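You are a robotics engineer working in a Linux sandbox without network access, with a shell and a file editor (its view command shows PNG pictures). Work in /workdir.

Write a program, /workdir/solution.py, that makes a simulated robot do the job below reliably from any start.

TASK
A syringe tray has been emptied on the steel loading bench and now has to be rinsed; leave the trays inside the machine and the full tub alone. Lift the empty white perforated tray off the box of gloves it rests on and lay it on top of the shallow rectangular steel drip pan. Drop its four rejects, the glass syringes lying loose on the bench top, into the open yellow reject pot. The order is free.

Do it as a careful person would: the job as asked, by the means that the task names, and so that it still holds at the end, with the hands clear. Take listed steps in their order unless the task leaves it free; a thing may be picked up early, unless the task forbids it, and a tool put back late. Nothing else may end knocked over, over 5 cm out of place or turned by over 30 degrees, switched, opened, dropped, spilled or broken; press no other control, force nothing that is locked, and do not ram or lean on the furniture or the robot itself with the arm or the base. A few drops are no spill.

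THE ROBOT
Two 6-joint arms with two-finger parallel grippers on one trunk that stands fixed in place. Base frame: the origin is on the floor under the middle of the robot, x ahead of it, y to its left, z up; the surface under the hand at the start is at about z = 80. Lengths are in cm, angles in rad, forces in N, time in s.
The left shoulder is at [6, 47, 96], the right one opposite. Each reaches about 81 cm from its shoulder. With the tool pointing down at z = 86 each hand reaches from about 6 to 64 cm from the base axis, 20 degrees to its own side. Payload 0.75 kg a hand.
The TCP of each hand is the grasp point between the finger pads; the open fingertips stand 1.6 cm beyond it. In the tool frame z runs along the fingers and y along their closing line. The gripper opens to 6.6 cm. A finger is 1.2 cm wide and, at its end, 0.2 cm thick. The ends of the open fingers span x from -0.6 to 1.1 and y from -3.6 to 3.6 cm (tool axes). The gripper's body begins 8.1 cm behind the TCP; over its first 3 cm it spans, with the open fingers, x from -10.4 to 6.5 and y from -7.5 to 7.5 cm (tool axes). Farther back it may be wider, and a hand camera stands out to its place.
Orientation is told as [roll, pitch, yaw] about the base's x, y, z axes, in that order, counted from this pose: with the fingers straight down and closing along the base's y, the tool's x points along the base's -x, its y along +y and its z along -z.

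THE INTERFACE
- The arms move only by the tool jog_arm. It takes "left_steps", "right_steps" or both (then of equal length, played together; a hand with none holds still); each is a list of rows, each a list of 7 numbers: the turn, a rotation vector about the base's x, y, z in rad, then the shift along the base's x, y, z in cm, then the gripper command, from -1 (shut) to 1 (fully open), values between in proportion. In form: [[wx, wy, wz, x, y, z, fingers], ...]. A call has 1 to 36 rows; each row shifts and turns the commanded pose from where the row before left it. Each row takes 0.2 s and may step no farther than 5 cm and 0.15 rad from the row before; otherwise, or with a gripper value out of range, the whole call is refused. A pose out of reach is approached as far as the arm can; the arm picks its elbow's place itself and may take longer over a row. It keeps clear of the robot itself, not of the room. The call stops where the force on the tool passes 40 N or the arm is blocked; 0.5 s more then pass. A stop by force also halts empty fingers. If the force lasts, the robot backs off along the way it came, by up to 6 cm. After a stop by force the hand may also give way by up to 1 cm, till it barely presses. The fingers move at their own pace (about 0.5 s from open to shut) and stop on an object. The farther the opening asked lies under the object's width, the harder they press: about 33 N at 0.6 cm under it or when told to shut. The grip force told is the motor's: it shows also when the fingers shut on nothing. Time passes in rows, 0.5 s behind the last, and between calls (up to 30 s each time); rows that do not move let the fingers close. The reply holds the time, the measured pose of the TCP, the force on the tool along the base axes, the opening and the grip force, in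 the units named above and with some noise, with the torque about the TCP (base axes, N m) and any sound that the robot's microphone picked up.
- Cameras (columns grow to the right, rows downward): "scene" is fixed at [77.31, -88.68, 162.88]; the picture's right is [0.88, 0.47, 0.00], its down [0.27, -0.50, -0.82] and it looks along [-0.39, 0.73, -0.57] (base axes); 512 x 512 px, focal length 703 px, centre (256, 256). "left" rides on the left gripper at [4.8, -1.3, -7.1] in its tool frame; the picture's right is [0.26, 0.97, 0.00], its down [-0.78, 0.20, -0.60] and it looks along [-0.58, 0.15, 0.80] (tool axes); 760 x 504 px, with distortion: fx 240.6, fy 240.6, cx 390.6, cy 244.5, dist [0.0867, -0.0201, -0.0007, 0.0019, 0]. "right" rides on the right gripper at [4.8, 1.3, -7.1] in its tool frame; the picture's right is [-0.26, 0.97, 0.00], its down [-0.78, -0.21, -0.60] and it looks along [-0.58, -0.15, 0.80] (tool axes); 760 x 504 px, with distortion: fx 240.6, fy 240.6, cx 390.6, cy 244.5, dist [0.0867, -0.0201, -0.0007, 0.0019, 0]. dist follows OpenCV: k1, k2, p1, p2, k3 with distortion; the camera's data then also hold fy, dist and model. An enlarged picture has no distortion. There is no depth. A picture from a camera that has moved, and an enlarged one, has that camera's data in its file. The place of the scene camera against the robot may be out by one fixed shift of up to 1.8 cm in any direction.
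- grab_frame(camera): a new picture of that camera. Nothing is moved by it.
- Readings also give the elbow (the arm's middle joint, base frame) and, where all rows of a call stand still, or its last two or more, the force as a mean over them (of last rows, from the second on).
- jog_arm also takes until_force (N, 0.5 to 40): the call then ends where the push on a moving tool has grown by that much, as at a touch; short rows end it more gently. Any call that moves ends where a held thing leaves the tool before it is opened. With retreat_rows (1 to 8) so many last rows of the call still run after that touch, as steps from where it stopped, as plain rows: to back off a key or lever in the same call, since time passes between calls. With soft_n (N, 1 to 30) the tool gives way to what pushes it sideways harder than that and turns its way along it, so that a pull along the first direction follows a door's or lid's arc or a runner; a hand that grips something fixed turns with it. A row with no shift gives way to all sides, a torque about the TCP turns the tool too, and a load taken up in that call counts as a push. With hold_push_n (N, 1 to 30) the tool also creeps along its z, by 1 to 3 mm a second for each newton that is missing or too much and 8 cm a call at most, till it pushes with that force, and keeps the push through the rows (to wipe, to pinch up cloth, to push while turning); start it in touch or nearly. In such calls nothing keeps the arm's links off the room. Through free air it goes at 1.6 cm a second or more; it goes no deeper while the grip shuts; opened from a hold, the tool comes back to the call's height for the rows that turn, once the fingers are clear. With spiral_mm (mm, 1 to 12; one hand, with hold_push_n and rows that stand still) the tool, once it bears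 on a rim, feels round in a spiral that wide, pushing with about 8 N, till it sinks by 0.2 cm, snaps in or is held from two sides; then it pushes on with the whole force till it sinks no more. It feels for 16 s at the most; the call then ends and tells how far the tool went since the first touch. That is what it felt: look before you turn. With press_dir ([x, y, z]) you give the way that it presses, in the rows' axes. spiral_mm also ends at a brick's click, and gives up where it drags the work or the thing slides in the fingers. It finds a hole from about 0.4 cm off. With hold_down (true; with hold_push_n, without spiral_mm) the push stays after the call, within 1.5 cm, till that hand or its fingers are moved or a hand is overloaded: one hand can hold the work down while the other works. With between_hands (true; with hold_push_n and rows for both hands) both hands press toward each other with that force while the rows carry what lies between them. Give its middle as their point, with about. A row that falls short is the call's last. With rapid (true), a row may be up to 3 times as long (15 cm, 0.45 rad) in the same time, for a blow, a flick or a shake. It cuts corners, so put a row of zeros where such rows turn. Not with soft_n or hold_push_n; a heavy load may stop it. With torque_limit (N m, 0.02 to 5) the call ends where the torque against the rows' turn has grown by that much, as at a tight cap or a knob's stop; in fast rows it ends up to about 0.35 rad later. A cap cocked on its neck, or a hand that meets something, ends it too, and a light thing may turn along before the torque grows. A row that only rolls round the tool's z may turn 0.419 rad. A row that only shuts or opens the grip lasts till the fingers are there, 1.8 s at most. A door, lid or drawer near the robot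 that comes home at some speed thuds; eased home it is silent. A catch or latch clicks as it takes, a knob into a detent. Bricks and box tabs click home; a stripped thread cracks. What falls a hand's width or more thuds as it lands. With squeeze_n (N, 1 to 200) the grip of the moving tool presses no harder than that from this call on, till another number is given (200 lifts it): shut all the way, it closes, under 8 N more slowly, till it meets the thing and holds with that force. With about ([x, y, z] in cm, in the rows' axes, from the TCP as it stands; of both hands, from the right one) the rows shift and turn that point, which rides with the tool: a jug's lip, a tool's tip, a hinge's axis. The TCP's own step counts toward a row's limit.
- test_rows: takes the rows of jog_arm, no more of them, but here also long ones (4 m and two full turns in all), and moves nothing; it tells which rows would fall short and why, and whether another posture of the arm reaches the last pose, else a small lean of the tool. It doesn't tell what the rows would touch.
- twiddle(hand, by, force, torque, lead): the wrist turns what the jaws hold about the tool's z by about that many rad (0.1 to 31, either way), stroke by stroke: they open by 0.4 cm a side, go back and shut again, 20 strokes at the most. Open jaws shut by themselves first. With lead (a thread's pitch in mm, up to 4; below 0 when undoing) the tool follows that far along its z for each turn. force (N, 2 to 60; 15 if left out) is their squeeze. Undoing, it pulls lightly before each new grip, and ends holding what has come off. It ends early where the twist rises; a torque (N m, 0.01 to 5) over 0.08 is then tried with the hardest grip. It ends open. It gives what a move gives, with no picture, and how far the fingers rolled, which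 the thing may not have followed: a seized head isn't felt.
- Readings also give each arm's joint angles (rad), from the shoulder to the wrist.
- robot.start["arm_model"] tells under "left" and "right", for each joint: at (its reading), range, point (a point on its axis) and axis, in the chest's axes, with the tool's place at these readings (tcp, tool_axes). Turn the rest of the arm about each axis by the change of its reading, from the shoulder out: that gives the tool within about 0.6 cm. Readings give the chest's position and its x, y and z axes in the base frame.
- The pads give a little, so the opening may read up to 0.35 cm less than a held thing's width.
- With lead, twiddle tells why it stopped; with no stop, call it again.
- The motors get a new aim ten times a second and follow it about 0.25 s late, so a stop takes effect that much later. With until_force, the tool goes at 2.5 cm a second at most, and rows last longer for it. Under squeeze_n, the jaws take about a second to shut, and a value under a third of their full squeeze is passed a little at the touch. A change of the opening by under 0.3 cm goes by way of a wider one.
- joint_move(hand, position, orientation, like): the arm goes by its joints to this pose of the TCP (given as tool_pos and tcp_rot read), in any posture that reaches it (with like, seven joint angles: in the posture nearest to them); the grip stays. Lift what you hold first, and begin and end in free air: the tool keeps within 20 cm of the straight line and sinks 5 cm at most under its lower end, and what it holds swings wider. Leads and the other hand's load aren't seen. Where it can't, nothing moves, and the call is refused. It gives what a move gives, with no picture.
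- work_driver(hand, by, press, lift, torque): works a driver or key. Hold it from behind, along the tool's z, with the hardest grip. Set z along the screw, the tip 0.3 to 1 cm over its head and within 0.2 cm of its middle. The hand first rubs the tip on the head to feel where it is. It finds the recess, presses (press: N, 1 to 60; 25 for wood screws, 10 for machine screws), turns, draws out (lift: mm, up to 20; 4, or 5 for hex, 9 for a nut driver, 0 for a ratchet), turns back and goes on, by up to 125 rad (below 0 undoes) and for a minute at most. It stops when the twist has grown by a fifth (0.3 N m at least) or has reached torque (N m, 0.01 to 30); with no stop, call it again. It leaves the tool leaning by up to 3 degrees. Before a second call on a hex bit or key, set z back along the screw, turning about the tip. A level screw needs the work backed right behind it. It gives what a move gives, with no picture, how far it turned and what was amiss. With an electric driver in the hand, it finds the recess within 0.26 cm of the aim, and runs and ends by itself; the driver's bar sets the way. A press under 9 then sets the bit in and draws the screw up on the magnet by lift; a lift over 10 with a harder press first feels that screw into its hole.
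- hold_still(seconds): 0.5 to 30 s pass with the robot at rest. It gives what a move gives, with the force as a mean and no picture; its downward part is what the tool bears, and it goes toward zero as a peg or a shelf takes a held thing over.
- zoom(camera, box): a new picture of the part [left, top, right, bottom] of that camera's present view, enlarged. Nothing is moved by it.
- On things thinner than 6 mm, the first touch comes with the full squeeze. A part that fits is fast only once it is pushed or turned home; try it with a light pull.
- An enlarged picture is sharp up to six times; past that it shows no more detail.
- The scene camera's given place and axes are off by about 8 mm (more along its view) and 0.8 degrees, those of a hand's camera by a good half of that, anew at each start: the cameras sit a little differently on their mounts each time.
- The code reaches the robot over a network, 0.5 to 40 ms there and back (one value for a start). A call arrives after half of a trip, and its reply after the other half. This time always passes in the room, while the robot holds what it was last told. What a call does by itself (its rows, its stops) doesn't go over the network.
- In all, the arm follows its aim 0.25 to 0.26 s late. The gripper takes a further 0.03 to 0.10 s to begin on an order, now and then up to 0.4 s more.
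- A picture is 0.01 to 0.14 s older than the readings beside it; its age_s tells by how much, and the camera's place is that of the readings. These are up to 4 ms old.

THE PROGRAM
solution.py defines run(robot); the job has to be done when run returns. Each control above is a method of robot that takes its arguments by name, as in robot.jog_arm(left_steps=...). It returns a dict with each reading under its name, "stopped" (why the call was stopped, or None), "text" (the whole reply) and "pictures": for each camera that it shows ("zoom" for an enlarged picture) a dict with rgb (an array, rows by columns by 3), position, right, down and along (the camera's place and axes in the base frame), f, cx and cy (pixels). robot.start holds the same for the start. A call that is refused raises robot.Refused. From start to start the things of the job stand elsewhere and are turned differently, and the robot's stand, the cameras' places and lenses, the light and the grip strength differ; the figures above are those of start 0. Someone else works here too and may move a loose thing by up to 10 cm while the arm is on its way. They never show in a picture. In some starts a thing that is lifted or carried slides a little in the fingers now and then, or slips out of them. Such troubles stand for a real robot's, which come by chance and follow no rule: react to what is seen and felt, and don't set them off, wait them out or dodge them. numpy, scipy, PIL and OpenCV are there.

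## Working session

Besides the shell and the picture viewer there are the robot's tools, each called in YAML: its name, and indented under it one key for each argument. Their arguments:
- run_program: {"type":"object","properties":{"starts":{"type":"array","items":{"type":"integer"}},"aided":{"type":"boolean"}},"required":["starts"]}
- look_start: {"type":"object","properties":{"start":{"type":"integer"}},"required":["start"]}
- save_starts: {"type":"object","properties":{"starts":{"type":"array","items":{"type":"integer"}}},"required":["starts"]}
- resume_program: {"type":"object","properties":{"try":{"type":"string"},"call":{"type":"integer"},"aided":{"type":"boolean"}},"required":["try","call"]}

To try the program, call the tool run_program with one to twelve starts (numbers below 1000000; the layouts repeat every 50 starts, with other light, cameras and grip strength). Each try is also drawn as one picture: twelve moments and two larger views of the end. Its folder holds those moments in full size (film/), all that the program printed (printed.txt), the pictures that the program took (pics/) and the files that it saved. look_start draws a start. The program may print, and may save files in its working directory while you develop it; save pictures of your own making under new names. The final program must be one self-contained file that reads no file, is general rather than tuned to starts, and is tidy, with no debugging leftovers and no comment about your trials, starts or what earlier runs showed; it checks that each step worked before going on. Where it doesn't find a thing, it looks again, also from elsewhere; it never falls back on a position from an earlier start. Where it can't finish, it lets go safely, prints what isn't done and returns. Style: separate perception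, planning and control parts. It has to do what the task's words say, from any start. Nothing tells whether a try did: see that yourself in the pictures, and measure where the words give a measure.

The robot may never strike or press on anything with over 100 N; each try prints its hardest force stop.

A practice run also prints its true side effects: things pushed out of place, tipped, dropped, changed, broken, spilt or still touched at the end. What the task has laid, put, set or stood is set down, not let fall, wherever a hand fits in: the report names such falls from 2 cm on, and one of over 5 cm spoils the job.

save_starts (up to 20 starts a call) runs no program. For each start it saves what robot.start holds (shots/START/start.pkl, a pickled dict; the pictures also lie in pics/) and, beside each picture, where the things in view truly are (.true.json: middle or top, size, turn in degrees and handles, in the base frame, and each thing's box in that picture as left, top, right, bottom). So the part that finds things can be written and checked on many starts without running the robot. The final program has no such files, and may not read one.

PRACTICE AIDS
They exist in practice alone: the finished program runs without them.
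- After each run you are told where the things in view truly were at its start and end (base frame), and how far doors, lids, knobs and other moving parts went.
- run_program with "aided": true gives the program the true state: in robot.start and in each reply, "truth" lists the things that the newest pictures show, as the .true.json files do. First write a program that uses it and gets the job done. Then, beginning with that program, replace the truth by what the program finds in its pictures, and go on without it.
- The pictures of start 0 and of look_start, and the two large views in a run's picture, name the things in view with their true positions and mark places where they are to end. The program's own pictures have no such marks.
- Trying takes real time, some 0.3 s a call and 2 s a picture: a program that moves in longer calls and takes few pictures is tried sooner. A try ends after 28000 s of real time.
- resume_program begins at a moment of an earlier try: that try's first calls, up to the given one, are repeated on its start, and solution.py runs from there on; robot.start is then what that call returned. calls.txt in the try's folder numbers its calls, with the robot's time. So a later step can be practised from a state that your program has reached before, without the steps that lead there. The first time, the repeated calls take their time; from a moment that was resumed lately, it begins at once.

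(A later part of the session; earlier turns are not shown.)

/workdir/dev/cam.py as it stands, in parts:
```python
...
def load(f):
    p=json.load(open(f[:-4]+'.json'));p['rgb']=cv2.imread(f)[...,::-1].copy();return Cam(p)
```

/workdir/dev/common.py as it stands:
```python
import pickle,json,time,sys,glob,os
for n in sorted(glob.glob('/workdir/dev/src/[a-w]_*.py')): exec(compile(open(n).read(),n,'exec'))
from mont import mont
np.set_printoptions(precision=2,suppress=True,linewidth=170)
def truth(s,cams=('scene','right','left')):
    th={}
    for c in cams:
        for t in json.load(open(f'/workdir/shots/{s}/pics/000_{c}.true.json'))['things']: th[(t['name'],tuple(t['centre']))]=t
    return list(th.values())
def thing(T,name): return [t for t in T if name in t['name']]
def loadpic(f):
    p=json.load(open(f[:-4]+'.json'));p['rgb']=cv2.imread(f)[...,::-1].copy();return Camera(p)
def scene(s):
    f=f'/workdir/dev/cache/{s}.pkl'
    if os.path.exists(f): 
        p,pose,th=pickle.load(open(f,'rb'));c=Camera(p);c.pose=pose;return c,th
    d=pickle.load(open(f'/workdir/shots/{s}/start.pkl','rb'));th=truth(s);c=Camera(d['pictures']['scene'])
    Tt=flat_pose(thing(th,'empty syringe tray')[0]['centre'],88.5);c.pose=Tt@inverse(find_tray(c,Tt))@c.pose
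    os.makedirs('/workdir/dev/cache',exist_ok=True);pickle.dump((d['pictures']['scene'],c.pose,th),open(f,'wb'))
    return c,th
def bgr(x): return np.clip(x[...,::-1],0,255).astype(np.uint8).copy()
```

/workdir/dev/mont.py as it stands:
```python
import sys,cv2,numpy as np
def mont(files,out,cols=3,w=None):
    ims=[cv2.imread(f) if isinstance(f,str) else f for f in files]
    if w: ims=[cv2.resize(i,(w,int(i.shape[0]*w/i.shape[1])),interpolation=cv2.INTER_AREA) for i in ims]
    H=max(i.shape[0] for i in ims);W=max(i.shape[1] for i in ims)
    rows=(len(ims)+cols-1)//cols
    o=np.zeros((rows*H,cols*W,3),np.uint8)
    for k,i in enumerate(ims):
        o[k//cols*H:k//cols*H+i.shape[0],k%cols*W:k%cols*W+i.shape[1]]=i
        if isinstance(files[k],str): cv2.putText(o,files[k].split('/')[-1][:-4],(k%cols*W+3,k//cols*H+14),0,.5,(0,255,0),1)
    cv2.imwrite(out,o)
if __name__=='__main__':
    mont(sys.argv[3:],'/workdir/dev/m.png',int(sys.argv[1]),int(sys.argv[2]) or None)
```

View /workdir/start0/pics/000_scene.png

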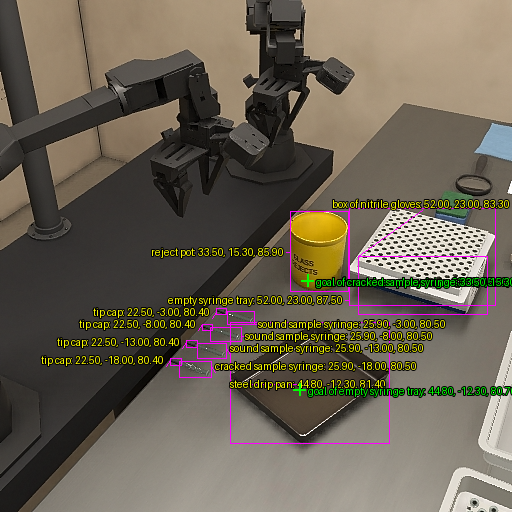

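```bash
cd /workdir; ls runs/008_start8 runs/008_start8/pics | head -60; cat runs/008_start8/printed.txt | cut -c1-260; ls runs/006_start2/pics
```

```text
runs/008_start8:
calls.txt
film
film.png
pics
printed.txt
solution.py

runs/008_start8/pics:
000_left.json
000_left.png
000_right.json
000_right.png
000_scene.json
000_scene.png
001_zoom.json
001_zoom.png
006_left.json
006_left.png
008_left.json
008_left.png
013_left.json
013_left.png
014_zoom.json
014_zoom.png
020_left.json
020_left.png
021_zoom.json
021_zoom.png
023_left.json
023_left.png
024_zoom.json
024_zoom.png
026_zoom.json
026_zoom.png
029_left.json
029_left.png
030_zoom.json
030_zoom.png
032_zoom.json
032_zoom.png
035_zoom.json
035_zoom.png
037_zoom.json
037_zoom.png
039_zoom.json
039_zoom.png
041_zoom.json
041_zoom.png
044_zoom.json
044_zoom.png
046_zoom.json
046_zoom.png
[-0.55  0.05  1.41 -0.    1.72 -0.55] [-0.55  0.05  1.41 -0.    1.72 -0.55] [ 0.86  0.02  1.4  -0.    1.73  0.86] [0.86 0.02 1.41 0.   1.73 0.86] [[ 0.    0.   -0.    0.01]
 [ 0.    0.    0.   -0.01]
 [ 0.    0.   -0.    0.04]
 [ 0.    0.    0.    0.  ]]
hi left t 8.3 p [ 39.98  31.43 101.43] p-c [-0.1  -0.07 -0.12] rot-c [1.2 1.1 0.5] F [13.   0.9  1.2] T [ 0.02  0.19 -0.33] w 6.62 gf 0.1 q [ 0.15 -0.31  2.33  1.09  0.61  0.12]
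look left t 9.8 p [39.27 32.15 96.24] p-c [-0.14 -0.1   0.69] rot-c [0.9 0.1 0.7] F [ 2.  -3.2  6.1] T [0.3  0.09 0.21] w 6.62 gf 0.1 q [ 0.07 -0.18  2.56  1.84  0.7  -0.75]
err [-1.47  0.58  0.82] [-1.27  2.51  4.27]
look left t 11.5 p [38.62 32.74 91.19] p-c [-0.13 -0.26  0.64] rot-c [0.7 0.6 0.4] F [ 1.9 -1.8  7.6] T [ 0.31  0.26 -0.02] w 6.62 gf 0.1 q [-0.01  0.18  2.68  2.22  1.17 -1.34]
err [-1.71  0.66  0.33] [-0.46  3.4   3.23]
pre left t 15.0 p [41.03 31.66 87.18] p-c [-0.45 -0.22  0.31] rot-c [0.8 1.2 0.5] F [-6.7 -1.6  7.4] T [0.21 0.14 0.11] w 6.62 gf 0.0 q [-0.    0.45  2.54  2.21  1.3  -1.51]
    pre [([52.0, 18.0, 87.5], -90.0, 0, [86.6, 88.5])] [([48.0, -20.5, 81.4], -32.0)]
    seen [52.  18.  88.5] [ 0.03  0.03 -0.01] in tool [-0.34 -4.38 17.01] normal [-0.05 -0.98 -0.18]
in left t 20.2 p [45.74 26.42 87.07] p-c [-0.58 -0.08 -1.05] rot-c [1.1 2.5 0.9] F [ 2.2 -0.7 -8.8] T [ 0.32  0.27 -0.02] w 6.62 gf 0.1 q [ 0.19  0.5   2.36  2.39  1.18 -1.43]
    in [([52.0, 18.0, 87.5], -90.0, 0, [86.6, 88.5])] [([48.0, -20.5, 81.4], -32.0)]
    seen [52.  18.  88.5] [ 0.01  0.01 -0.01] in tool [ 0.26 -3.28 10.06] normal [-0.05 -0.98 -0.18]
shut left t 22.3 p [45.97 26.35 88.4 ] p-c [-0.35 -0.15  0.28] rot-c [0.1 0.3 0.9] F [-5.7  2.1  2. ] T [-0.68 -0.71 -0.06] w 2.18 gf 26.7 q [ 0.19  0.48  2.36  2.39  1.21 -1.44]
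    shut [([52.1, 17.9, 87.6], -90.0, 1, [86.5, 88.7])] [([48.0, -20.5, 81.4], -32.0)]
    seen [52.14 17.87 88.56] [0.89 0.05 0.03] in tool [ 0.44 -1.64 10.35] normal [-0.06 -0.99 -0.13]
up4 left t 24.2 p [46.24 26.3  91.56] p-c [-0.08 -0.2  -0.56] rot-c [0.7 1.3 0.8] F [10.6 -3.2 -9.6] T [-0.4  -0.34 -0.12] w 1.68 gf 27.0 q [ 0.19  0.35  2.36  2.34  1.1  -1.33]
    up [([52.2, 17.9, 89.1], -91.0, 9, [85.7, 92.5])] [([48.0, -20.5, 81.4], -32.0)]
    seen [52.3  17.78 90.05] [ 8.63  3.58 -0.59] in tool [ 0.63 -0.19 10.54] normal [-0.02 -1.   -0.  ]
up8 left t 26.7 p [45.58 26.96 95.12] p-c [-0.11 -0.25 -0.88] rot-c [1.  2.5 0.5] F [ 9.3 -3.3 -8.2] T [0.42 0.36 0.03] w 1.68 gf 27.3 q [ 0.16  0.35  2.4   2.38  1.31 -1.36]
    up [([51.9, 18.5, 94.4], -90.0, 2, [92.9, 95.8])] [([48.0, -20.5, 81.4], -32.0)]
    seen [51.89 18.43 95.31] [ 1.49 -0.97  0.41] in tool [ 0.44  0.13 10.61] normal [-0.03 -1.    0.04]
up15 left t 29.6 p [ 45.52  27.02 101.64] p-c [-0.17 -0.19 -1.36] rot-c [1.1 2.9 0.8] F [ -1.5   0.  -12. ] T [-0.15 -0.16 -0.08] w 1.68 gf 27.0 q [ 0.16  0.12  2.38  2.32  1.13 -1.18]
    up [([52.0, 18.6, 101.0], -89.0, 1, [99.8, 102.3])] [([48.0, -20.5, 81.4], -32.0)]
    seen [ 51.98  18.58 101.98] [ 1.   -0.51  0.85] in tool [ 0.3  -0.08 10.63] normal [-0.04 -1.    0.03]
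far 12.13720961513859 near ray 10.514622242382671
   >> ['left hand out of reach, approached as far as the arm can: row 16 (row 16: joint 4 at its end (1 is at the shoulder); short by 1.1 cm and 0.017 rad)']
resync None
over left t 33.6 p [ 43.18   0.8  104.27] p-c [0. 0. 0.] rot-c [0. 0. 0.] F [-5.2 16.8 -0.4] T [ 0.42 -0.89 -0.69] w 1.68 gf 27.4 q [ 0.88  0.3   1.86  3.04  0.48 -1.55]
    h [([48.8, -8.1, 101.7], -93.0, 9, [98.3, 105.1])] [([48.0, -20.5, 81.4], -32.0)]
    seen [ 48.86  -8.28 102.62] [ 7.4   5.14 -2.75] in tool [ 0.98  0.46 10.78] normal [-0.05 -1.    0.05]
   >> ['left hand out of reach, approached as far as the arm can: row 2 (row 2: joint 4 at its end (1 is at the shoulder); short by 1.0 cm and 0.017 rad)']
resync None
down left t 34.8 p [ 43.22  -0.01 103.74] p-c [0. 0. 0.] rot-c [0. 0. 0.] F [-5.6 15.6 -0.8] T [ 0.45 -0.69 -0.54] w 1.68 gf 26.9 q [ 0.89  0.32  1.84  3.04  0.48 -1.55]
    h [([48.8, -9.0, 101.1], -94.0, 9, [97.6, 104.6])] [([48.0, -20.5, 81.4], -32.0)]
    seen [ 48.85  -9.12 102.04] [ 7.64  5.3  -3.19] in tool [ 0.96  0.46 10.79] normal [-0.05 -1.    0.05]
   >> ['left hand out of reach, approached as far as the arm can: row 3 (row 3: joint 4 at its end (1 is at the shoulder); short by 1.1 cm and 0.017 rad)']
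resync None
down left t 36.2 p [ 43.37  -1.21 102.31] p-c [0. 0. 0.] rot-c [0. 0. 0.] F [-5.  14.2  0.6] T [ 0.76 -0.42 -0.51] w 1.68 gf 26.7 q [ 0.9   0.38  1.8   3.04  0.49 -1.55]
    h [([48.8, -10.2, 99.6], -94.0, 10, [96.0, 103.2])] [([48.0, -20.5, 81.4], -32.0)]
    seen [ 48.87 -10.39 100.53] [ 7.75  5.72 -3.8 ] in tool [ 0.97  0.49 10.8 ] normal [-0.05 -1.    0.05]
   >> ['left hand out of reach, approached as far as the arm can: row 3 (row 3: joint 4 at its end (1 is at the shoulder); short by 1.1 cm and 0.017 rad)']
resync None
down left t 37.6 p [ 43.49  -2.29 100.84] p-c [0. 0. 0.] rot-c [0. 0. 0.] F [-5.7 13.5  0.9] T [ 0.89 -0.31 -0.51] w 1.68 gf 26.9 q [ 0.91  0.43  1.77  3.04  0.51 -1.55]
    h [([48.9, -11.3, 98.1], -95.0, 10, [94.4, 101.8]), ([84.0, -12.0, 84.8], -88.0, 0, [80.0, 89.7])] [([48.0, -20.5, 81.4], -32.0)]
    seen [ 48.93 -11.49  99.02] [ 7.93  5.95 -4.32] in tool [ 0.95  0.47 10.79] normal [-0.05 -1.    0.05]
   >> ['left hand out of reach, approached as far as the arm can: row 3 (row 3: joint 4 at its end (1 is at the shoulder); short by 1.1 cm and 0.017 rad)']
resync None
down left t 39.0 p [43.4  -3.53 99.29] p-c [0. 0. 0.] rot-c [0. 0. 0.] F [-3.6 15.4  3.9] T [ 1.14 -0.63 -0.87] w 1.68 gf 27.0 q [ 0.92  0.48  1.74  3.05  0.53 -1.55]
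    h [([48.7, -12.7, 96.5], -96.0, 10, [92.8, 100.2]), ([84.0, -12.0, 84.8], -88.0, 0, [80.0, 89.7])] [([48.0, -20.5, 81.4], -32.0)]
    seen [ 48.72 -12.79  97.42] [ 8.23  5.85 -5.11] in tool [ 0.91  0.49 10.8 ] normal [-0.05 -1.    0.05]
goal [ 48.33 -20.89  86.78]
open left t 40.2 p [43.55 -3.69 99.21] p-c [0.01 0.01 0.23] rot-c [-1.3  0.5  0.2] F [-8.8 13.2  0.5] T [-0.14 -0.44 -0.24] w 2.48 gf 0.3 q [ 0.92  0.48  1.72  3.04  0.49 -1.53]
    o [([47.9, -12.8, 90.3], -105.0, 42, [80.4, 100.2]), ([84.0, -12.0, 84.8], -88.0, 0, [80.0, 89.7])] [([48.0, -20.5, 81.4], -32.0)]
open left t 41.3 p [43.75 -3.82 98.91] p-c [0.08 0.04 0.26] rot-c [-0.9  0.1  0.5] F [-5.7 14.7  0.6] T [ 0.05 -0.7  -0.44] w 3.38 gf 0.7 q [ 0.92  0.48  1.71  3.04  0.44 -1.53]
Traceback (most recent call last):
  File "solution.py", line 441, in run
    L.go(turned_about(L.cmd,pivot,rad(2)*side),g=w/3.3-1,hold=1);L.show('open');T=watch('o',T)
                                                                                  ~~~~~^^^^^^^
  File "solution.py", line 398, in watch
    cam,r=scene_zoom(robot,(guess[:3,3]+L.p)/2,130);cam.pose=fix@cam.pose
                            ~~~~~^^^^^^
TypeError: 'NoneType' object is not subscriptable
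000_left.json
000_left.png
000_right.json
000_right.png
000_scene.json
000_scene.png
003_right.json
003_right.png
008_right.json
008_right.png
009_zoom.json
009_zoom.png
012_right.json
012_right.png
013_zoom.json
013_zoom.png
018_right.json
018_right.png
019_zoom.json
019_zoom.png
026_right.json
026_right.png
028_zoom.json
028_zoom.png
031_right.json
031_right.png
034_right.json
034_right.png
040_right.json
040_right.png
041_zoom.json
041_zoom.png
045_right.json
045_right.png
046_zoom.json
046_zoom.png
052_right.json
052_right.png
053_zoom.json
053_zoom.png
060_right.json
060_right.png
062_zoom.json
062_zoom.png
064_right.json
064_right.png
068_right.json
068_right.png
074_right.json
074_right.png
075_zoom.json
075_zoom.png
079_right.json
079_right.png
080_zoom.json
080_zoom.png
086_right.json
086_right.png
087_zoom.json
087_zoom.png
094_right.json
094_right.png
096_zoom.json
096_zoom.png
099_right.json
099_right.png
102_right.json
102_right.png
107_right.json
107_right.png
108_zoom.json
108_zoom.png
111_right.json
111_right.png
112_zoom.json
112_zoom.png
117_right.json
117_right.png
118_zoom.json
118_zoom.png
125_right.json
125_right.png
127_zoom.json
127_zoom.png
130_right.json
130_right.png
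```

```bash
cd /workdir/dev; python3 - <<'E'
from common import *
L=pickle.load(open('/workdir/runs/006_start2/log.pkl','rb'))
ims=[]
for i,e in enumerate(L['log']):
    print(i,e['tag'],e['pose'][:3,3],e['w'])
    ims.append(bgr(e['pic']['rgb']))
mont([ims[i] for i in (0,1,2,3,len(ims)-2,len(ims)-1)],'m.png',2,700)
E
grep -v '^ *$' /workdir/runs/006_start2/printed.txt | cut -c1-220 | head -70
```

```text
hover right t 7.8 p [25.89 -2.98 85.93] p-c [-0.16 -0.46  0.16] rot-c [ 0.1 -0.2 -0.2] F [ -6.4 -17.2  -0.2] T [ 0.23 -0.01 -0.04] w 3.27 gf 0.0 q [ 1.148  0.562  0.     1.431 -0.003  1.152  1.148]
STOP stopped in row 3 (right hand): the force on the tool changed by as much as was asked; the commanded pose now lies on the row's line, as far along as the tool got
touch right t 9.0 p [25.86 -2.96 85.72] p-c [0. 0. 0.] rot-c [0. 0. 0.] F [-2.8 -5.9 -1.8] T [ 0.26 -0.22 -0.02] w 3.27 gf 0.1 q [ 1.148  0.567  0.     1.431 -0.002  1.15   1.148]
clock: 9.0
left_tool_pos: [30.35, 50.02, 115.01]
left_tcp_rot: [-0.01, 0.044, 0.0]
left_wrist_force: [-1.7, -0.6, -2.1]
left_ft_torque: [0.11, -0.33, 0.08]
left_gripper_width: 6.58
left_grasp_force: 0.0
left_joint angles: [-0.127, -0.305, 0.0, 1.587, 0.005, 1.906, -0.126]
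left_elbow: [2.62, 46.28, 1
zero right t 9.9 p [25.86 -2.95 85.73] p-c [0.   0.01 0.01] rot-c [ 0.1 -0.   0. ] F [ 0.1 -0.9 -1.7] T [ 0.15 -0.1   0.04] w 3.27 gf 0.1 q [ 1.148  0.567  0.     1.431 -0.002  1.15   1.148]
shut right t 12.5 p [25.83 -3.06 85.83] p-c [-0.03 -0.1   0.11] rot-c [-0.4  0.   0.1] F [-1.6 -5.3 -1. ] T [-0.03  0.1   0.  ] w 0.01 gf 0.0 q [ 1.148  0.567  0.     1.428 -0.005  1.162  1.15 ]
shut right t 13.4 p [25.83 -3.05 85.84] p-c [-0.03 -0.09  0.12] rot-c [-0.4  0.   0.1] F [-0.9 -5.3 -0.6] T [ 0.01  0.09 -0.01] w 0.01 gf 0.1 q [ 1.15   0.567  0.     1.426 -0.005  1.162  1.15 ]
lift right t 15.0 p [25.81 -3.12 89.29] p-c [-0.05 -0.16 -1.43] rot-c [-1.9  0.7  0.1] F [ 0.  -1.4 -8.5] T [ 0.31 -0.03 -0.01] w 0.01 gf 0.1 q [ 1.148  0.539  0.     1.351 -0.005  1.293  1.15 ]
over right t 21.5 p [30.3  12.61 99.25] p-c [ -4.07 -12.24   1.43] rot-c [ -3.2   5.  -11.1] F [-2.  -5.9  1.4] T [ 0.24 -0.17 -0.07] w 0.01 gf 0.1 q [ 1.194  0.997  0.     0.222 -0.031  1.524  0.208]
in right t 22.7 p [30.22 12.49 92.74] p-c [ -4.15 -12.36  -1.08] rot-c [ -5.4   5.7 -10.9] F [14.2 35.9  3.4] T [-0.31  0.15  0.  ] w 0.01 gf 0.2 q [ 1.194  0.901  0.     0.621 -0.03   1.26   0.209]
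open right t 25.3 p [30.25 12.39 91.99] p-c [ -4.12 -12.46  -1.83] rot-c [ -5.7   5.5 -10.8] F [-2.6 -8.  -4.3] T [0.18 0.02 0.05] w 2.6 gf 0.0 q [ 1.194  0.899  0.     0.648 -0.035  1.239  0.209]
[]
[('sound sample syringe', [25.9, -3.0, 80.5]), ('cracked sample syringe', [25.9, -18.0, 80.5])]
hover right t 34.9 p [25.92 -8.03 85.74] p-c [ -4.23 -13.17  -2.27] rot-c [ -3.4   4.5 -11.4] F [ 1.6  2.  -2.1] T [-0.28  0.12  0.02] w 3.29 gf 0.1 q [ 1.1    0.431  0.     1.665 -0.002  1.051  1.096]
STOP stopped in row 4 (right hand): the force on the tool changed by as much as was asked; the commanded pose now lies on the row's line, as far along as the tool got
touch right t 36.4 p [26.12 -7.75 85.62] p-c [0. 0. 0.] rot-c [0. 0. 0.] F [ 1.5 -0.6  0. ] T [ 0.34 -0.07 -0.04] w 3.29 gf 0.0 q [ 1.1    0.431  0.     1.669 -0.003  1.028  1.1  ]
clock: 36.4
left_tool_pos: [30.31, 50.05, 115.0]
left_tcp_rot: [-0.012, 0.047, 0.002]
left_wrist_force: [0.0, 0.4, 0.0]
left_ft_torque: [0.05, -0.08, -0.02]
left_gripper_width: 6.58
left_grasp_force: 0.0
left_joint angles: [-0.129, -0.304, 0.0, 1.585, 0.007, 1.909, -0.126]
left_elbow: [2.62, 46.28, 
zero right t 37.3 p [25.99 -7.9  85.65] p-c [-0.13 -0.15  0.03] rot-c [-0.5  0.3 -0.3] F [-1.2 -6.1 -1.5] T [ 0.32 -0.04 -0.02] w 3.29 gf 0.0 q [ 1.1    0.431  0.     1.669 -0.002  1.038  1.103]
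up right t 38.3 p [25.92 -7.96 85.65] p-c [-0.2  -0.21 -0.27] rot-c [-0.8  0.5 -0.3] F [-0.3 -2.5 -3. ] T [ 0.31 -0.08  0.  ] w 3.29 gf 0.1 q [ 1.101  0.431  0.     1.669 -0.003  1.044  1.105]
shut right t 40.3 p [25.8  -8.02 85.69] p-c [-0.32 -0.27 -0.23] rot-c [-1.1  0.5 -0.2] F [-3.3 -9.2 -3.6] T [ 0.32 -0.06 -0.05] w 0.06 gf 0.0 q [ 1.103  0.431  0.     1.667 -0.003  1.052  1.105]
shut right t 41.2 p [25.81 -8.   85.72] p-c [-0.31 -0.25 -0.2 ] rot-c [-1.1  0.5 -0.2] F [-3.3 -8.3 -3.9] T [ 0.3  -0.07 -0.08] w 0.06 gf 0.1 q [ 1.103  0.431  0.     1.665 -0.003  1.052  1.105]
lift right t 42.7 p [25.85 -7.96 89.62] p-c [-0.27 -0.21 -1.3 ] rot-c [-2.1  1.  -0.2] F [ 0.  -0.9 -9.6] T [ 0.24 -0.17  0.03] w 0.06 gf 0.1 q [ 1.103  0.387  0.     1.593 -0.003  1.19   1.105]
over right t 49.1 p [30.5  13.1  98.84] p-c [ -3.07 -10.03   0.76] rot-c [-2.8  3.7 -7.6] F [-2.5 -7.1  0.5] T [ 0.2  -0.21 -0.03] w 0.06 gf 0.1 q [ 1.19   1.002  0.     0.232 -0.023  1.489  0.141]
in right t 50.3 p [30.37 13.08 91.53] p-c [ -3.2  -10.05  -1.55] rot-c [-4.5  4.2 -7.3] F [14.5 36.   1.9] T [-0.31  0.11  0.05] w 0.06 gf 0.1 q [ 1.19   0.909  0.     0.651 -0.021  1.196  0.143]
open right t 52.8 p [30.43 13.21 91.65] p-c [-3.14 -9.92 -1.43] rot-c [-4.1  4.2 -7.2] F [ 6.3 16.3  5.2] T [-0.31  0.07 -0.04] w 2.69 gf 0.1 q [ 1.192  0.909  0.     0.649 -0.021  1.19   0.143]
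[]
[('sound sample syringe', [25.9, -3.0, 80.5]), ('cracked sample syringe', [25.9, -18.0, 80.5])]
hover right t 62.6 p [ 25.92 -12.95  85.74] p-c [ -3.31 -10.48  -1.68] rot-c [-2.6  3.4 -7.9] F [-0.6 -2.4 -1.1] T [-0.33  0.11  0.06] w 3.28 gf 0.1 q [1.04  0.311 0.    1.864 0.003 0.97  1.038]
STOP stopped in row 13 (right hand): the force on the tool changed by as much as was asked; the commanded pose now lies on the row's line, as far along as the tool got
touch right t 65.7 p [ 26.23 -12.4   82.45] p-c [0. 0. 0.] rot-c [0. 0. 0.] F [ 2.8  2.9 -0.6] T [ 0.25 -0.11 -0.05] w 3.28 gf 0.1 q [1.042 0.375 0.    1.894 0.002 0.845 1.04 ]
clock: 65.7
left_tool_pos: [30.31, 50.05, 114.99]
left_tcp_rot: [-0.012, 0.047, 0.002]
left_wrist_force: [-0.2, -0.8, -0.3]
left_ft_torque: [0.03, -0.02, 0.04]
left_gripper_width: 6.58
left_grasp_force: 0.0
left_joint angles: [-0.129, -0.304, 0.0, 1.585, 0.007, 1.909, -0.127]
left_elbow: [2.98, 46.5
zero right t 66.7 p [ 26.22 -12.41  82.46] p-c [-0.01 -0.01  0.01] rot-c [-0.   0.   0.1] F [2.1 2.4 0.1] T [ 0.28 -0.08 -0.02] w 3.28 gf 0.0 q [1.042 0.375 0.    1.894 0.002 0.846 1.04 ]
up right t 67.7 p [ 26.13 -12.55  82.46] p-c [-0.1  -0.15 -0.29] rot-c [-0.4  0.3  0.1] F [ 0.4  0.4 -4. ] T [ 0.3  -0.08 -0.04] w 3.28 gf 0.1 q [1.042 0.375 0.    1.894 0.002 0.853 1.04 ]
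shut right t 69.8 p [ 26.13 -12.54  82.48] p-c [-0.1  -0.14 -0.27] rot-c [-0.4  0.3  0.1] F [ 2.1  2.9 -2.9] T [-0.05  0.09  0.04] w 0.03 gf 21.0 q [1.042 0.375 0.    1.894 0.002 0.853 1.04 ]
shut right t 70.8 p [ 26.13 -12.54  82.48] p-c [-0.1  -0.14 -0.27] rot-c [-0.4  0.3  0.1] F [ 1.9  2.4 -2.1] T [-0.05  0.03  0.07] w 0.03 gf 21.0 q [1.042 0.375 0.    1.894 0.002 0.853 1.04 ]
lift right t 72.3 p [ 25.96 -12.89  86.67] p-c [-0.27 -0.49 -1.08] rot-c [-1.4  0.8  0.1] F [-0.4 -1.1 -9.5] T [ 0.24 -0.18  0.04] w 0.03 gf 21.1 q [1.042 0.295 0.    1.854 0.002 0.995 1.04 ]
over right t 79.1 p [30.92 13.71 98.66] p-c [-1.38 -7.74 -1.28] rot-c [-1.4  2.3 -4.3] F [-1.6 -6.7  1.5] T [ 0.27 -0.15 -0.01] w 0.03 gf 21.3 q [ 1.183  1.011  0.     0.229 -0.009  1.454  0.079]
in right t 80.4 p [30.76 13.56 90.16] p-c [-1.54 -7.89 -3.78] rot-c [-3.6  3.1 -4.1] F [15.3 35.3  0. ] T [-0.28  0.11  0.04] w 0.03 gf 21.0 q [ 1.185  0.92   0.     0.682 -0.007  1.129  0.077]
open right t 82.9 p [30.74 13.53 90.03] p-c [-1.56 -7.92 -3.91] rot-c [-3.7  3.  -4.1] F [ -5.3 -10.3  -2.3] T [-0.1  -0.06 -0.01] w 2.61 gf 0.1 q [ 1.185  0.92   0.     0.688 -0.009  1.126  0.077]
[]
[('sound sample syringe', [25.9, -3.0, 80.5]), ('cracked sample syringe', [25.9, -18.0, 80.5])]
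hover right t 91.8 p [ 25.87 -18.02  86.01] p-c [-1.72 -8.14 -2.18] rot-c [-0.9  1.7 -4.4] F [ -7.2 -13.   -0.4] T [ 0.29 -0.12 -0.02] w 3.28 gf 0.1 q [0.97  0.187 0.    2.042 0.    0.913 0.967]
STOP stopped in row 4 (right hand): the force on the tool changed by as much as was asked; the commanded pose now lies on the row's line, as far along as the tool got
touch right t 93.1 p [ 25.85 -18.    85.2 ] p-c [0. 0. 0.] rot-c [0. 0. 0.] F [-1.1 -3.2 -4. ] T [ 0.27 -0.08 -0.02] w 3.28 gf 0.0 q [0.97  0.211 0.    2.042 0.    0.902 0.967]
clock: 93.1
left_tool_pos: [30.32, 50.05, 114.99]Traceback (most recent call last):
  File "<stdin>", line 5, in <module>
KeyError: 'pose'
```

View /workdir/dev/m.png

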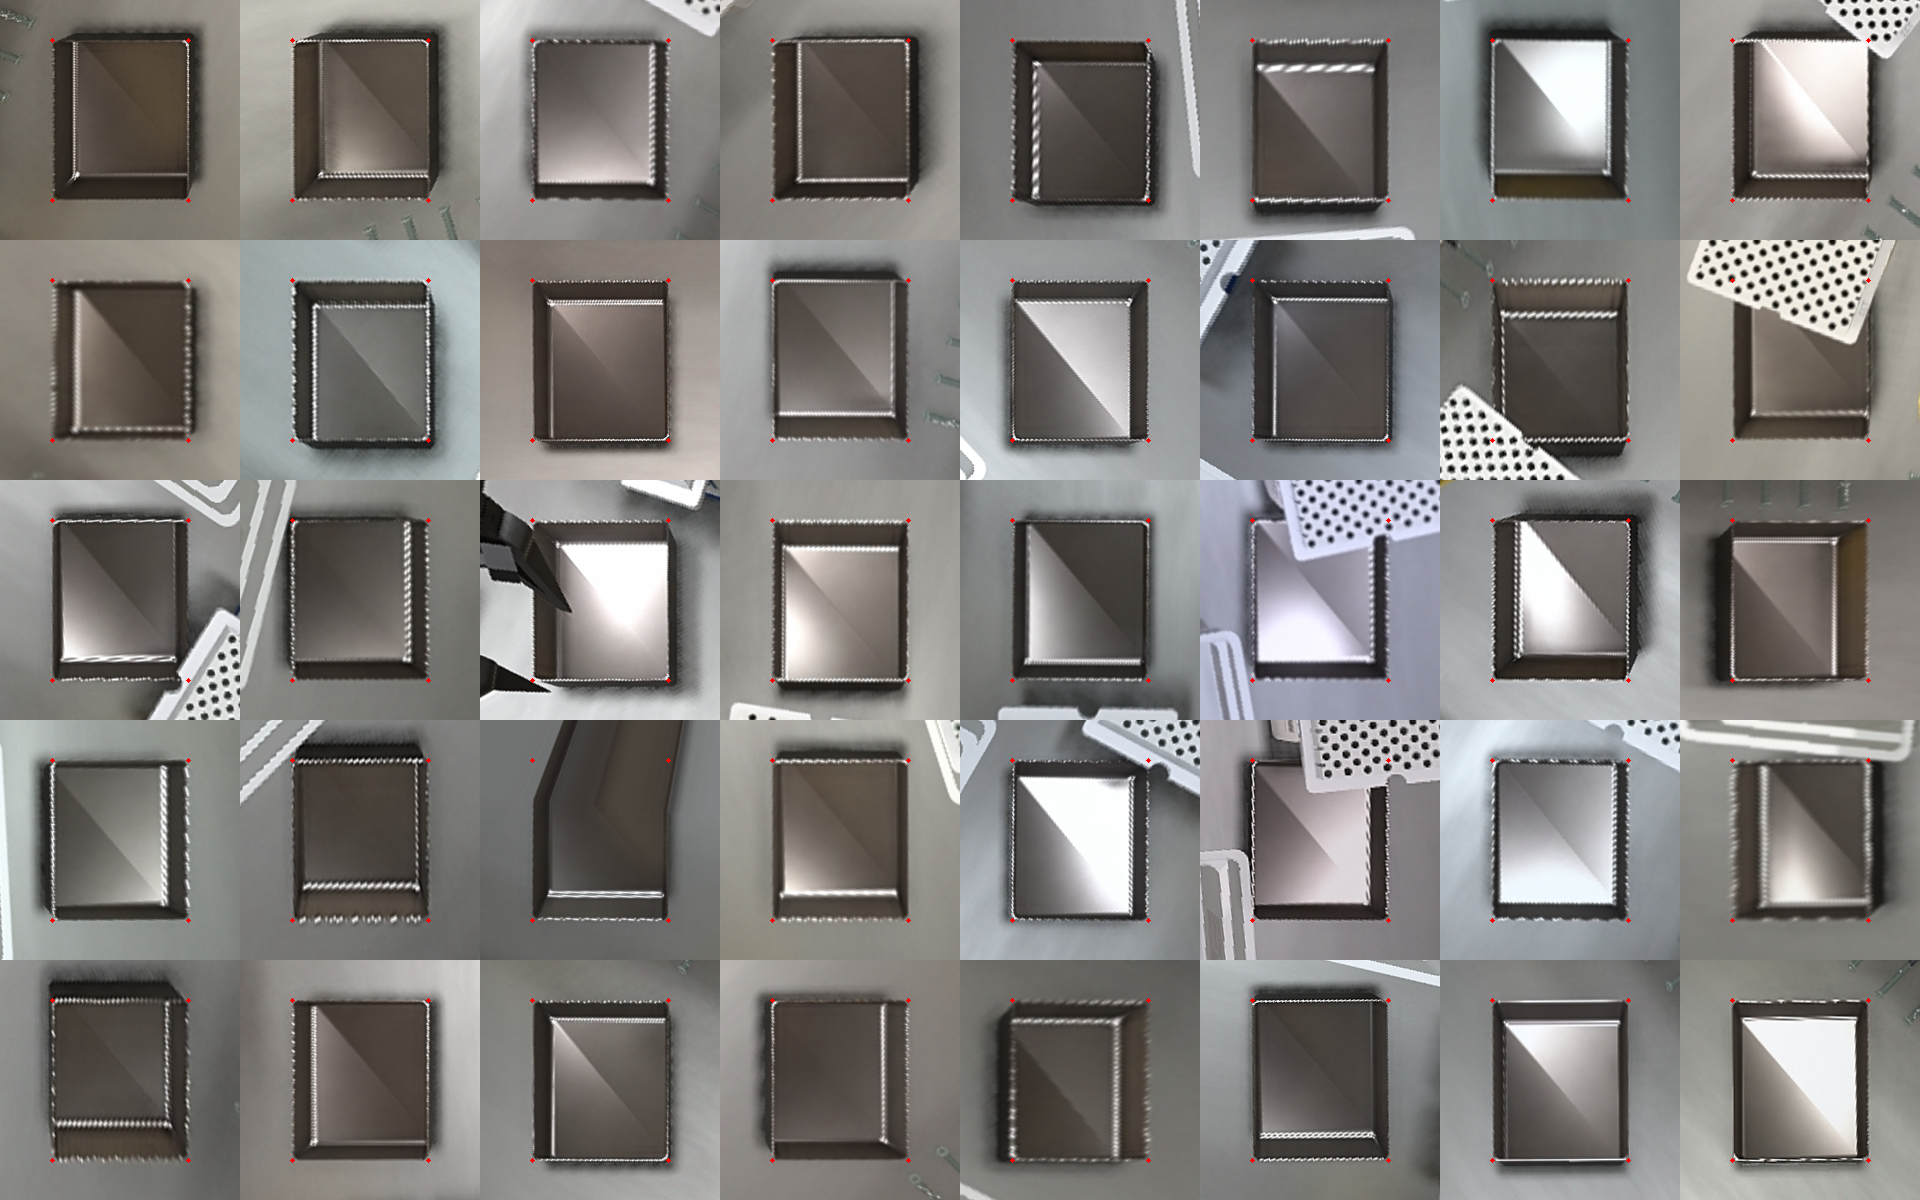

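```bash
cd /workdir/dev; P=/workdir/runs/006_start2/pics; python3 mont.py 2 760 $P/003_right.png $P/008_right.png $P/086_right.png $P/026_right.png $P/009_zoom.png $P/028_zoom.png
```

```text
(no output)
```

View /workdir/dev/m.png

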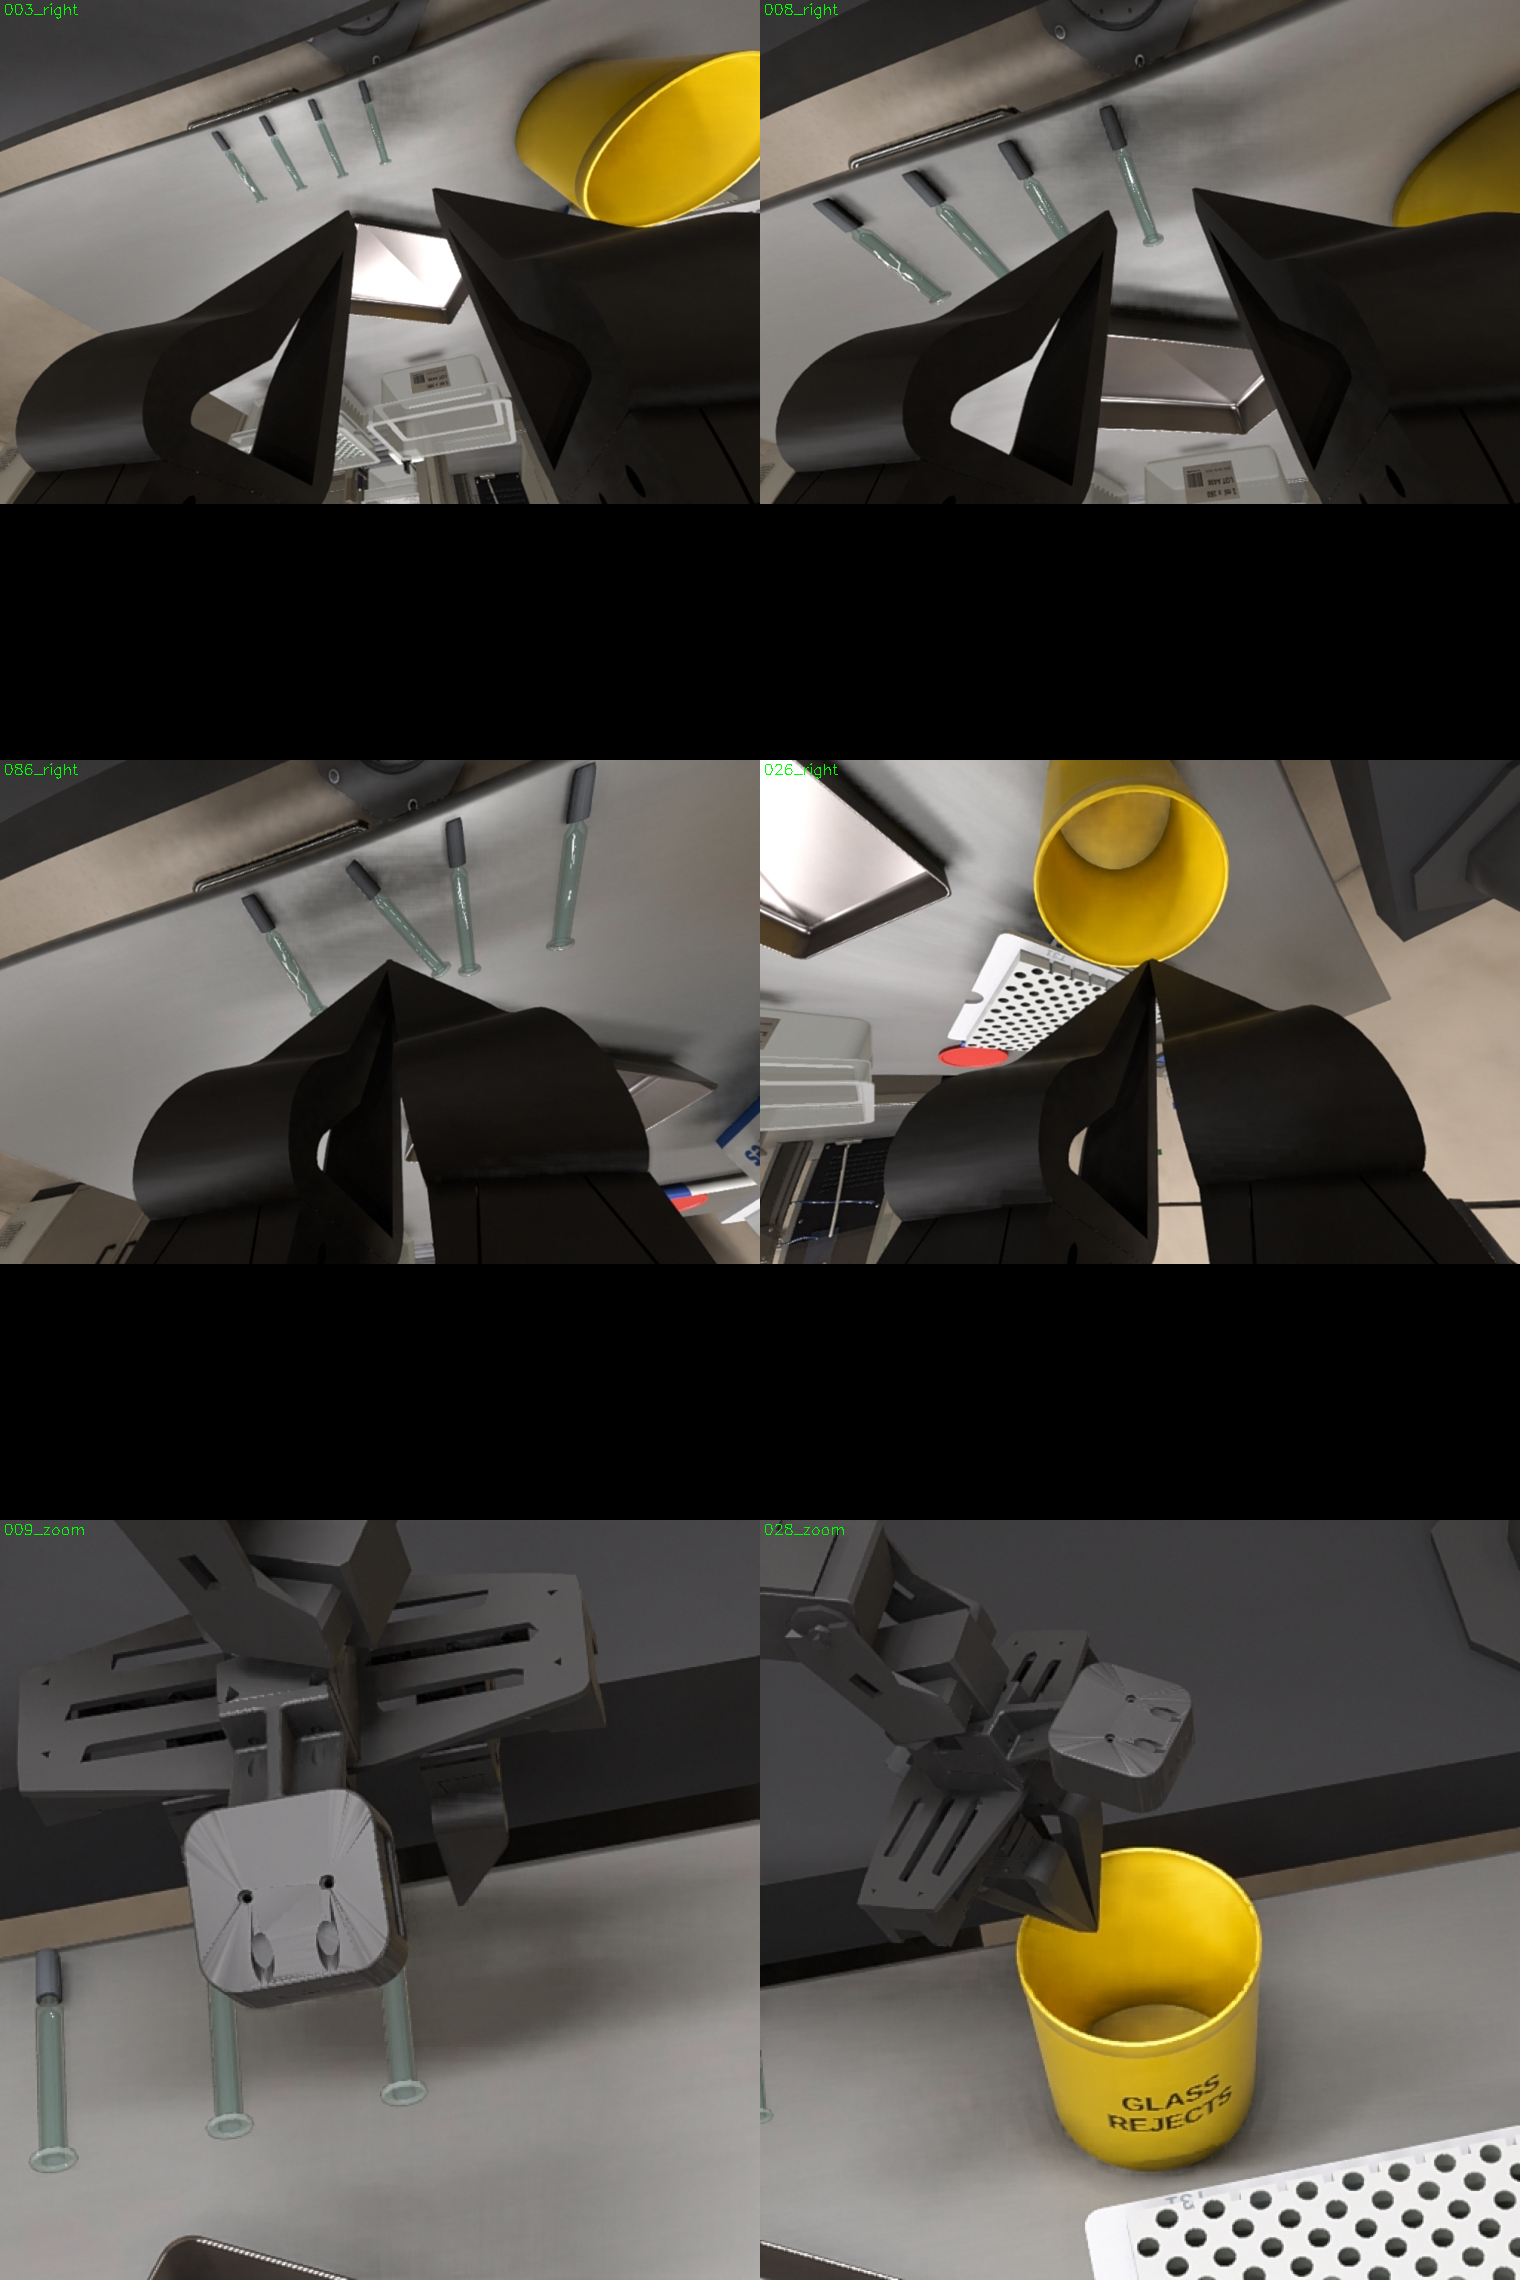

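```bash
cd /workdir/dev; python3 - <<'E'
from common import *
names=set()
for s in range(40):
    T=truth(s)
    for t in T: names.add((t['name'],tuple(t['size'])))
    g=lambda n:[ (t['centre'][:2],t['yaw']) for t in thing(T,n)]
    print(s,'tray',g('empty syringe tray')[0][0],'pan',g('pan'),'pot',g('reject pot')[0][0] if g('reject pot') else None,'tub',g('empty syringe tub'), 'cam',np.array(pickle.load(open(f'/workdir/shots/{s}/start.pkl','rb'))['pictures']['scene']['position']).round(0))
for n in sorted(names):print(n)
E
```

```text
0 tray [52.0, 23.0] pan [([44.8, -12.3], -110.0)] pot [33.5, 15.3] tub [] cam [ 77. -89. 163.]
1 tray [52.0, 18.0] pan [([44.0, -18.1], 15.0)] pot [33.3, 14.6] tub [] cam [ 81.  52. 149.]Traceback (most recent call last):
  File "<stdin>", line 5, in <module>
KeyError: 'size'
```

```bash
cd /workdir/dev; python3 - <<'E'
from common import *
names=set()
for s in range(40):
    T=truth(s)
    for t in T: names.add((t['name'],tuple(t.get('size',()))))
    g=lambda n:[ (t['centre'][:2],t.get('yaw')) for t in thing(T,n)]
    print(s,'tray',g('empty syringe tray')[0][0],'pan',g('pan'),'pot',g('reject pot')[0][0] if g('reject pot') else None,'tub',g('empty syringe tub'), 'cam',np.array(pickle.load(open(f'/workdir/shots/{s}/start.pkl','rb'))['pictures']['scene']['position']).round(0))
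for n in sorted(names):print(n)
E
```

```text
0 tray [52.0, 23.0] pan [([44.8, -12.3], -110.0)] pot [33.5, 15.3] tub [] cam [ 77. -89. 163.]
1 tray [52.0, 18.0] pan [([44.0, -18.1], 15.0)] pot [33.3, 14.6] tub [] cam [ 81.  52. 149.]
2 tray [52.0, 23.0] pan [([45.9, -4.8], 60.0)] pot [31.3, 15.6] tub [] cam [ 93.  10. 176.]
3 tray [57.0, 28.0] pan [([60.2, -12.8], 48.0)] pot [35.9, 27.4] tub [] cam [ 32.  89. 185.]
4 tray [57.0, 23.0] pan [([60.2, -7.5], -82.0)] pot [32.6, 20.4] tub [] cam [112.  50. 167.]
5 tray [52.0, 18.0] pan [([52.6, -18.7], -174.0)] pot [29.0, 7.8] tub [] cam [144.  15. 182.]
6 tray [57.0, 18.0] pan [([54.5, -14.6], 100.0)] pot [32.3, 14.0] tub [] cam [ 89.  72. 171.]
7 tray [52.0, 18.0] pan [([44.5, -10.1], 51.0)] pot [28.1, 15.4] tub [] cam [ 53.  81. 176.]
8 tray [52.0, 18.0] pan [([48.0, -20.5], -32.0)] pot [32.5, 16.9] tub [] cam [ 91.  42. 184.]
9 tray [52.0, 23.0] pan [([50.0, -11.9], -28.0)] pot [28.8, 20.9] tub [] cam [ 12.  83. 183.]
10 tray [52.0, 28.0] pan [([46.7, -7.9], 178.0)] pot [32.8, 20.2] tub [] cam [ 85. -36. 150.]
11 tray [57.0, 28.0] pan [([47.8, -7.9], 73.0)] pot [32.3, 23.7] tub [] cam [ 96.  57. 174.]
12 tray [57.0, 28.0] pan [([56.5, -13.7], 135.0)] pot [32.3, 22.7] tub [] cam [114. -20. 161.]
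13 tray [52.0, 28.0] pan [([54.2, 5.5], 151.0)] pot [28.3, 18.8] tub [] cam [ 65. -47. 156.]
14 tray [52.0, 23.0] pan [([45.3, -2.5], -129.0)] pot [30.1, 19.5] tub [] cam [102.  65. 156.]
15 tray [52.0, 18.0] pan [([47.2, -1.9], 69.0)] pot [27.2, 8.6] tub [] cam [ 38.  64. 153.]
16 tray [52.0, 23.0] pan [([55.3, 2.5], -32.0)] pot [28.3, 17.3] tub [] cam [ 87. -32. 162.]
17 tray [52.0, 23.0] pan [([56.4, -9.7], 78.0)] pot [31.3, 7.4] tub [] cam [135.  31. 194.]
18 tray [52.0, 23.0] pan [([52.9, -1.1], 72.0)] pot [26.0, 9.4] tub [] cam [-19. -33. 159.]
19 tray [52.0, 23.0] pan [([51.3, -6.6], -99.0)] pot [26.4, 17.7] tub [] cam [ 66.  62. 160.]
20 tray [52.0, 23.0] pan [([49.8, 0.0], -91.0)] pot [27.2, 12.5] tub [] cam [ 70. -35. 165.]
21 tray [52.0, 23.0] pan [([59.5, 3.6], 102.0)] pot [29.8, 10.1] tub [] cam [ 86.  56. 181.]
22 tray [52.0, 23.0] pan [([45.8, -13.2], 147.0)] pot [33.3, 8.0] tub [] cam [-29. -36. 157.]
23 tray [52.0, 23.0] pan [([42.3, -10.5], 177.0)] pot [26.9, 13.2] tub [] cam [ 74.  63. 145.]
24 tray [52.0, 23.0] pan [([53.8, -8.7], 95.0)] pot [30.0, 11.1] tub [] cam [113.  12. 160.]
25 tray [57.0, 23.0] pan [([58.2, -15.4], 47.0)] pot [36.3, 13.1] tub [] cam [125.  46. 155.]
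26 tray [52.0, 23.0] pan [([55.1, -17.6], -24.0)] pot [30.9, 10.4] tub [] cam [112. -22. 146.]
27 tray [57.0, 28.0] pan [([60.9, -14.3], -72.0)] pot [37.4, 11.3] tub [] cam [ 79. -90. 175.]
28 tray [52.0, 23.0] pan [([55.7, 1.5], 62.0)] pot [32.2, 11.0] tub [] cam [ 72. -38. 165.]
29 tray [52.0, 18.0] pan [([59.3, -0.9], 96.0)] pot [30.3, 9.0] tub [] cam [105.  23. 168.]
30 tray [52.0, 23.0] pan [([49.7, -4.0], 61.0)] pot [30.5, 18.0] tub [] cam [ 88.  16. 183.]
31 tray [57.0, 23.0] pan [([63.7, -13.4], -4.0)] pot [33.6, 20.5] tub [] cam [ 98.  80. 168.]
32 tray [52.0, 23.0] pan [([46.8, -14.6], 78.0)] pot [31.9, 19.3] tub [] cam [105.  69. 152.]
33 tray [52.0, 23.0] pan [([47.7, -5.7], -85.0)] pot [30.3, 19.1] tub [] cam [ 91. -28. 155.]
34 tray [52.0, 28.0] pan [([47.0, -12.1], 151.0)] pot [28.8, 16.2] tub [] cam [ 60. -58. 156.]
35 tray [57.0, 28.0] pan [([51.8, -11.0], 46.0)] pot [35.0, 23.1] tub [] cam [107. -24. 147.]
36 tray [52.0, 23.0] pan [([48.9, -16.4], 155.0)] pot [32.1, 8.8] tub [] cam [117.  43. 155.]
37 tray [52.0, 18.0] pan [([53.9, -8.7], -11.0)] pot [27.6, 5.6] tub [] cam [ 98. -35. 144.]
38 tray [52.0, 28.0] pan [([48.3, -10.2], 128.0)] pot [31.1, 22.7] tub [] cam [ 73. -53. 153.]
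39 tray [52.0, 28.0] pan [([44.9, -9.3], 135.0)] pot [30.3, 17.7] tub [] cam [ 77. -35. 168.]
('batch card', (12.7, 7.6, 0.0))
('box of nitrile gloves', (21.5, 12.2, 6.6))
('cracked sample syringe', (1.2, 1.1, 6.6))
('empty syringe tray', (24.0, 21.2, 1.9))
('left bench drawer', ())
('magnifying glass', (19.0, 8.3, 1.8))
('reject pot', (10.8, 10.8, 11.7))
('right bench drawer', ())
('sound sample syringe', (1.2, 1.1, 6.6))
('sponge', ())
('steel drip pan', (20.0, 17.0, 2.8))
('tip cap', (0.7, 0.7, 1.7))
('wiping cloth', ())
```

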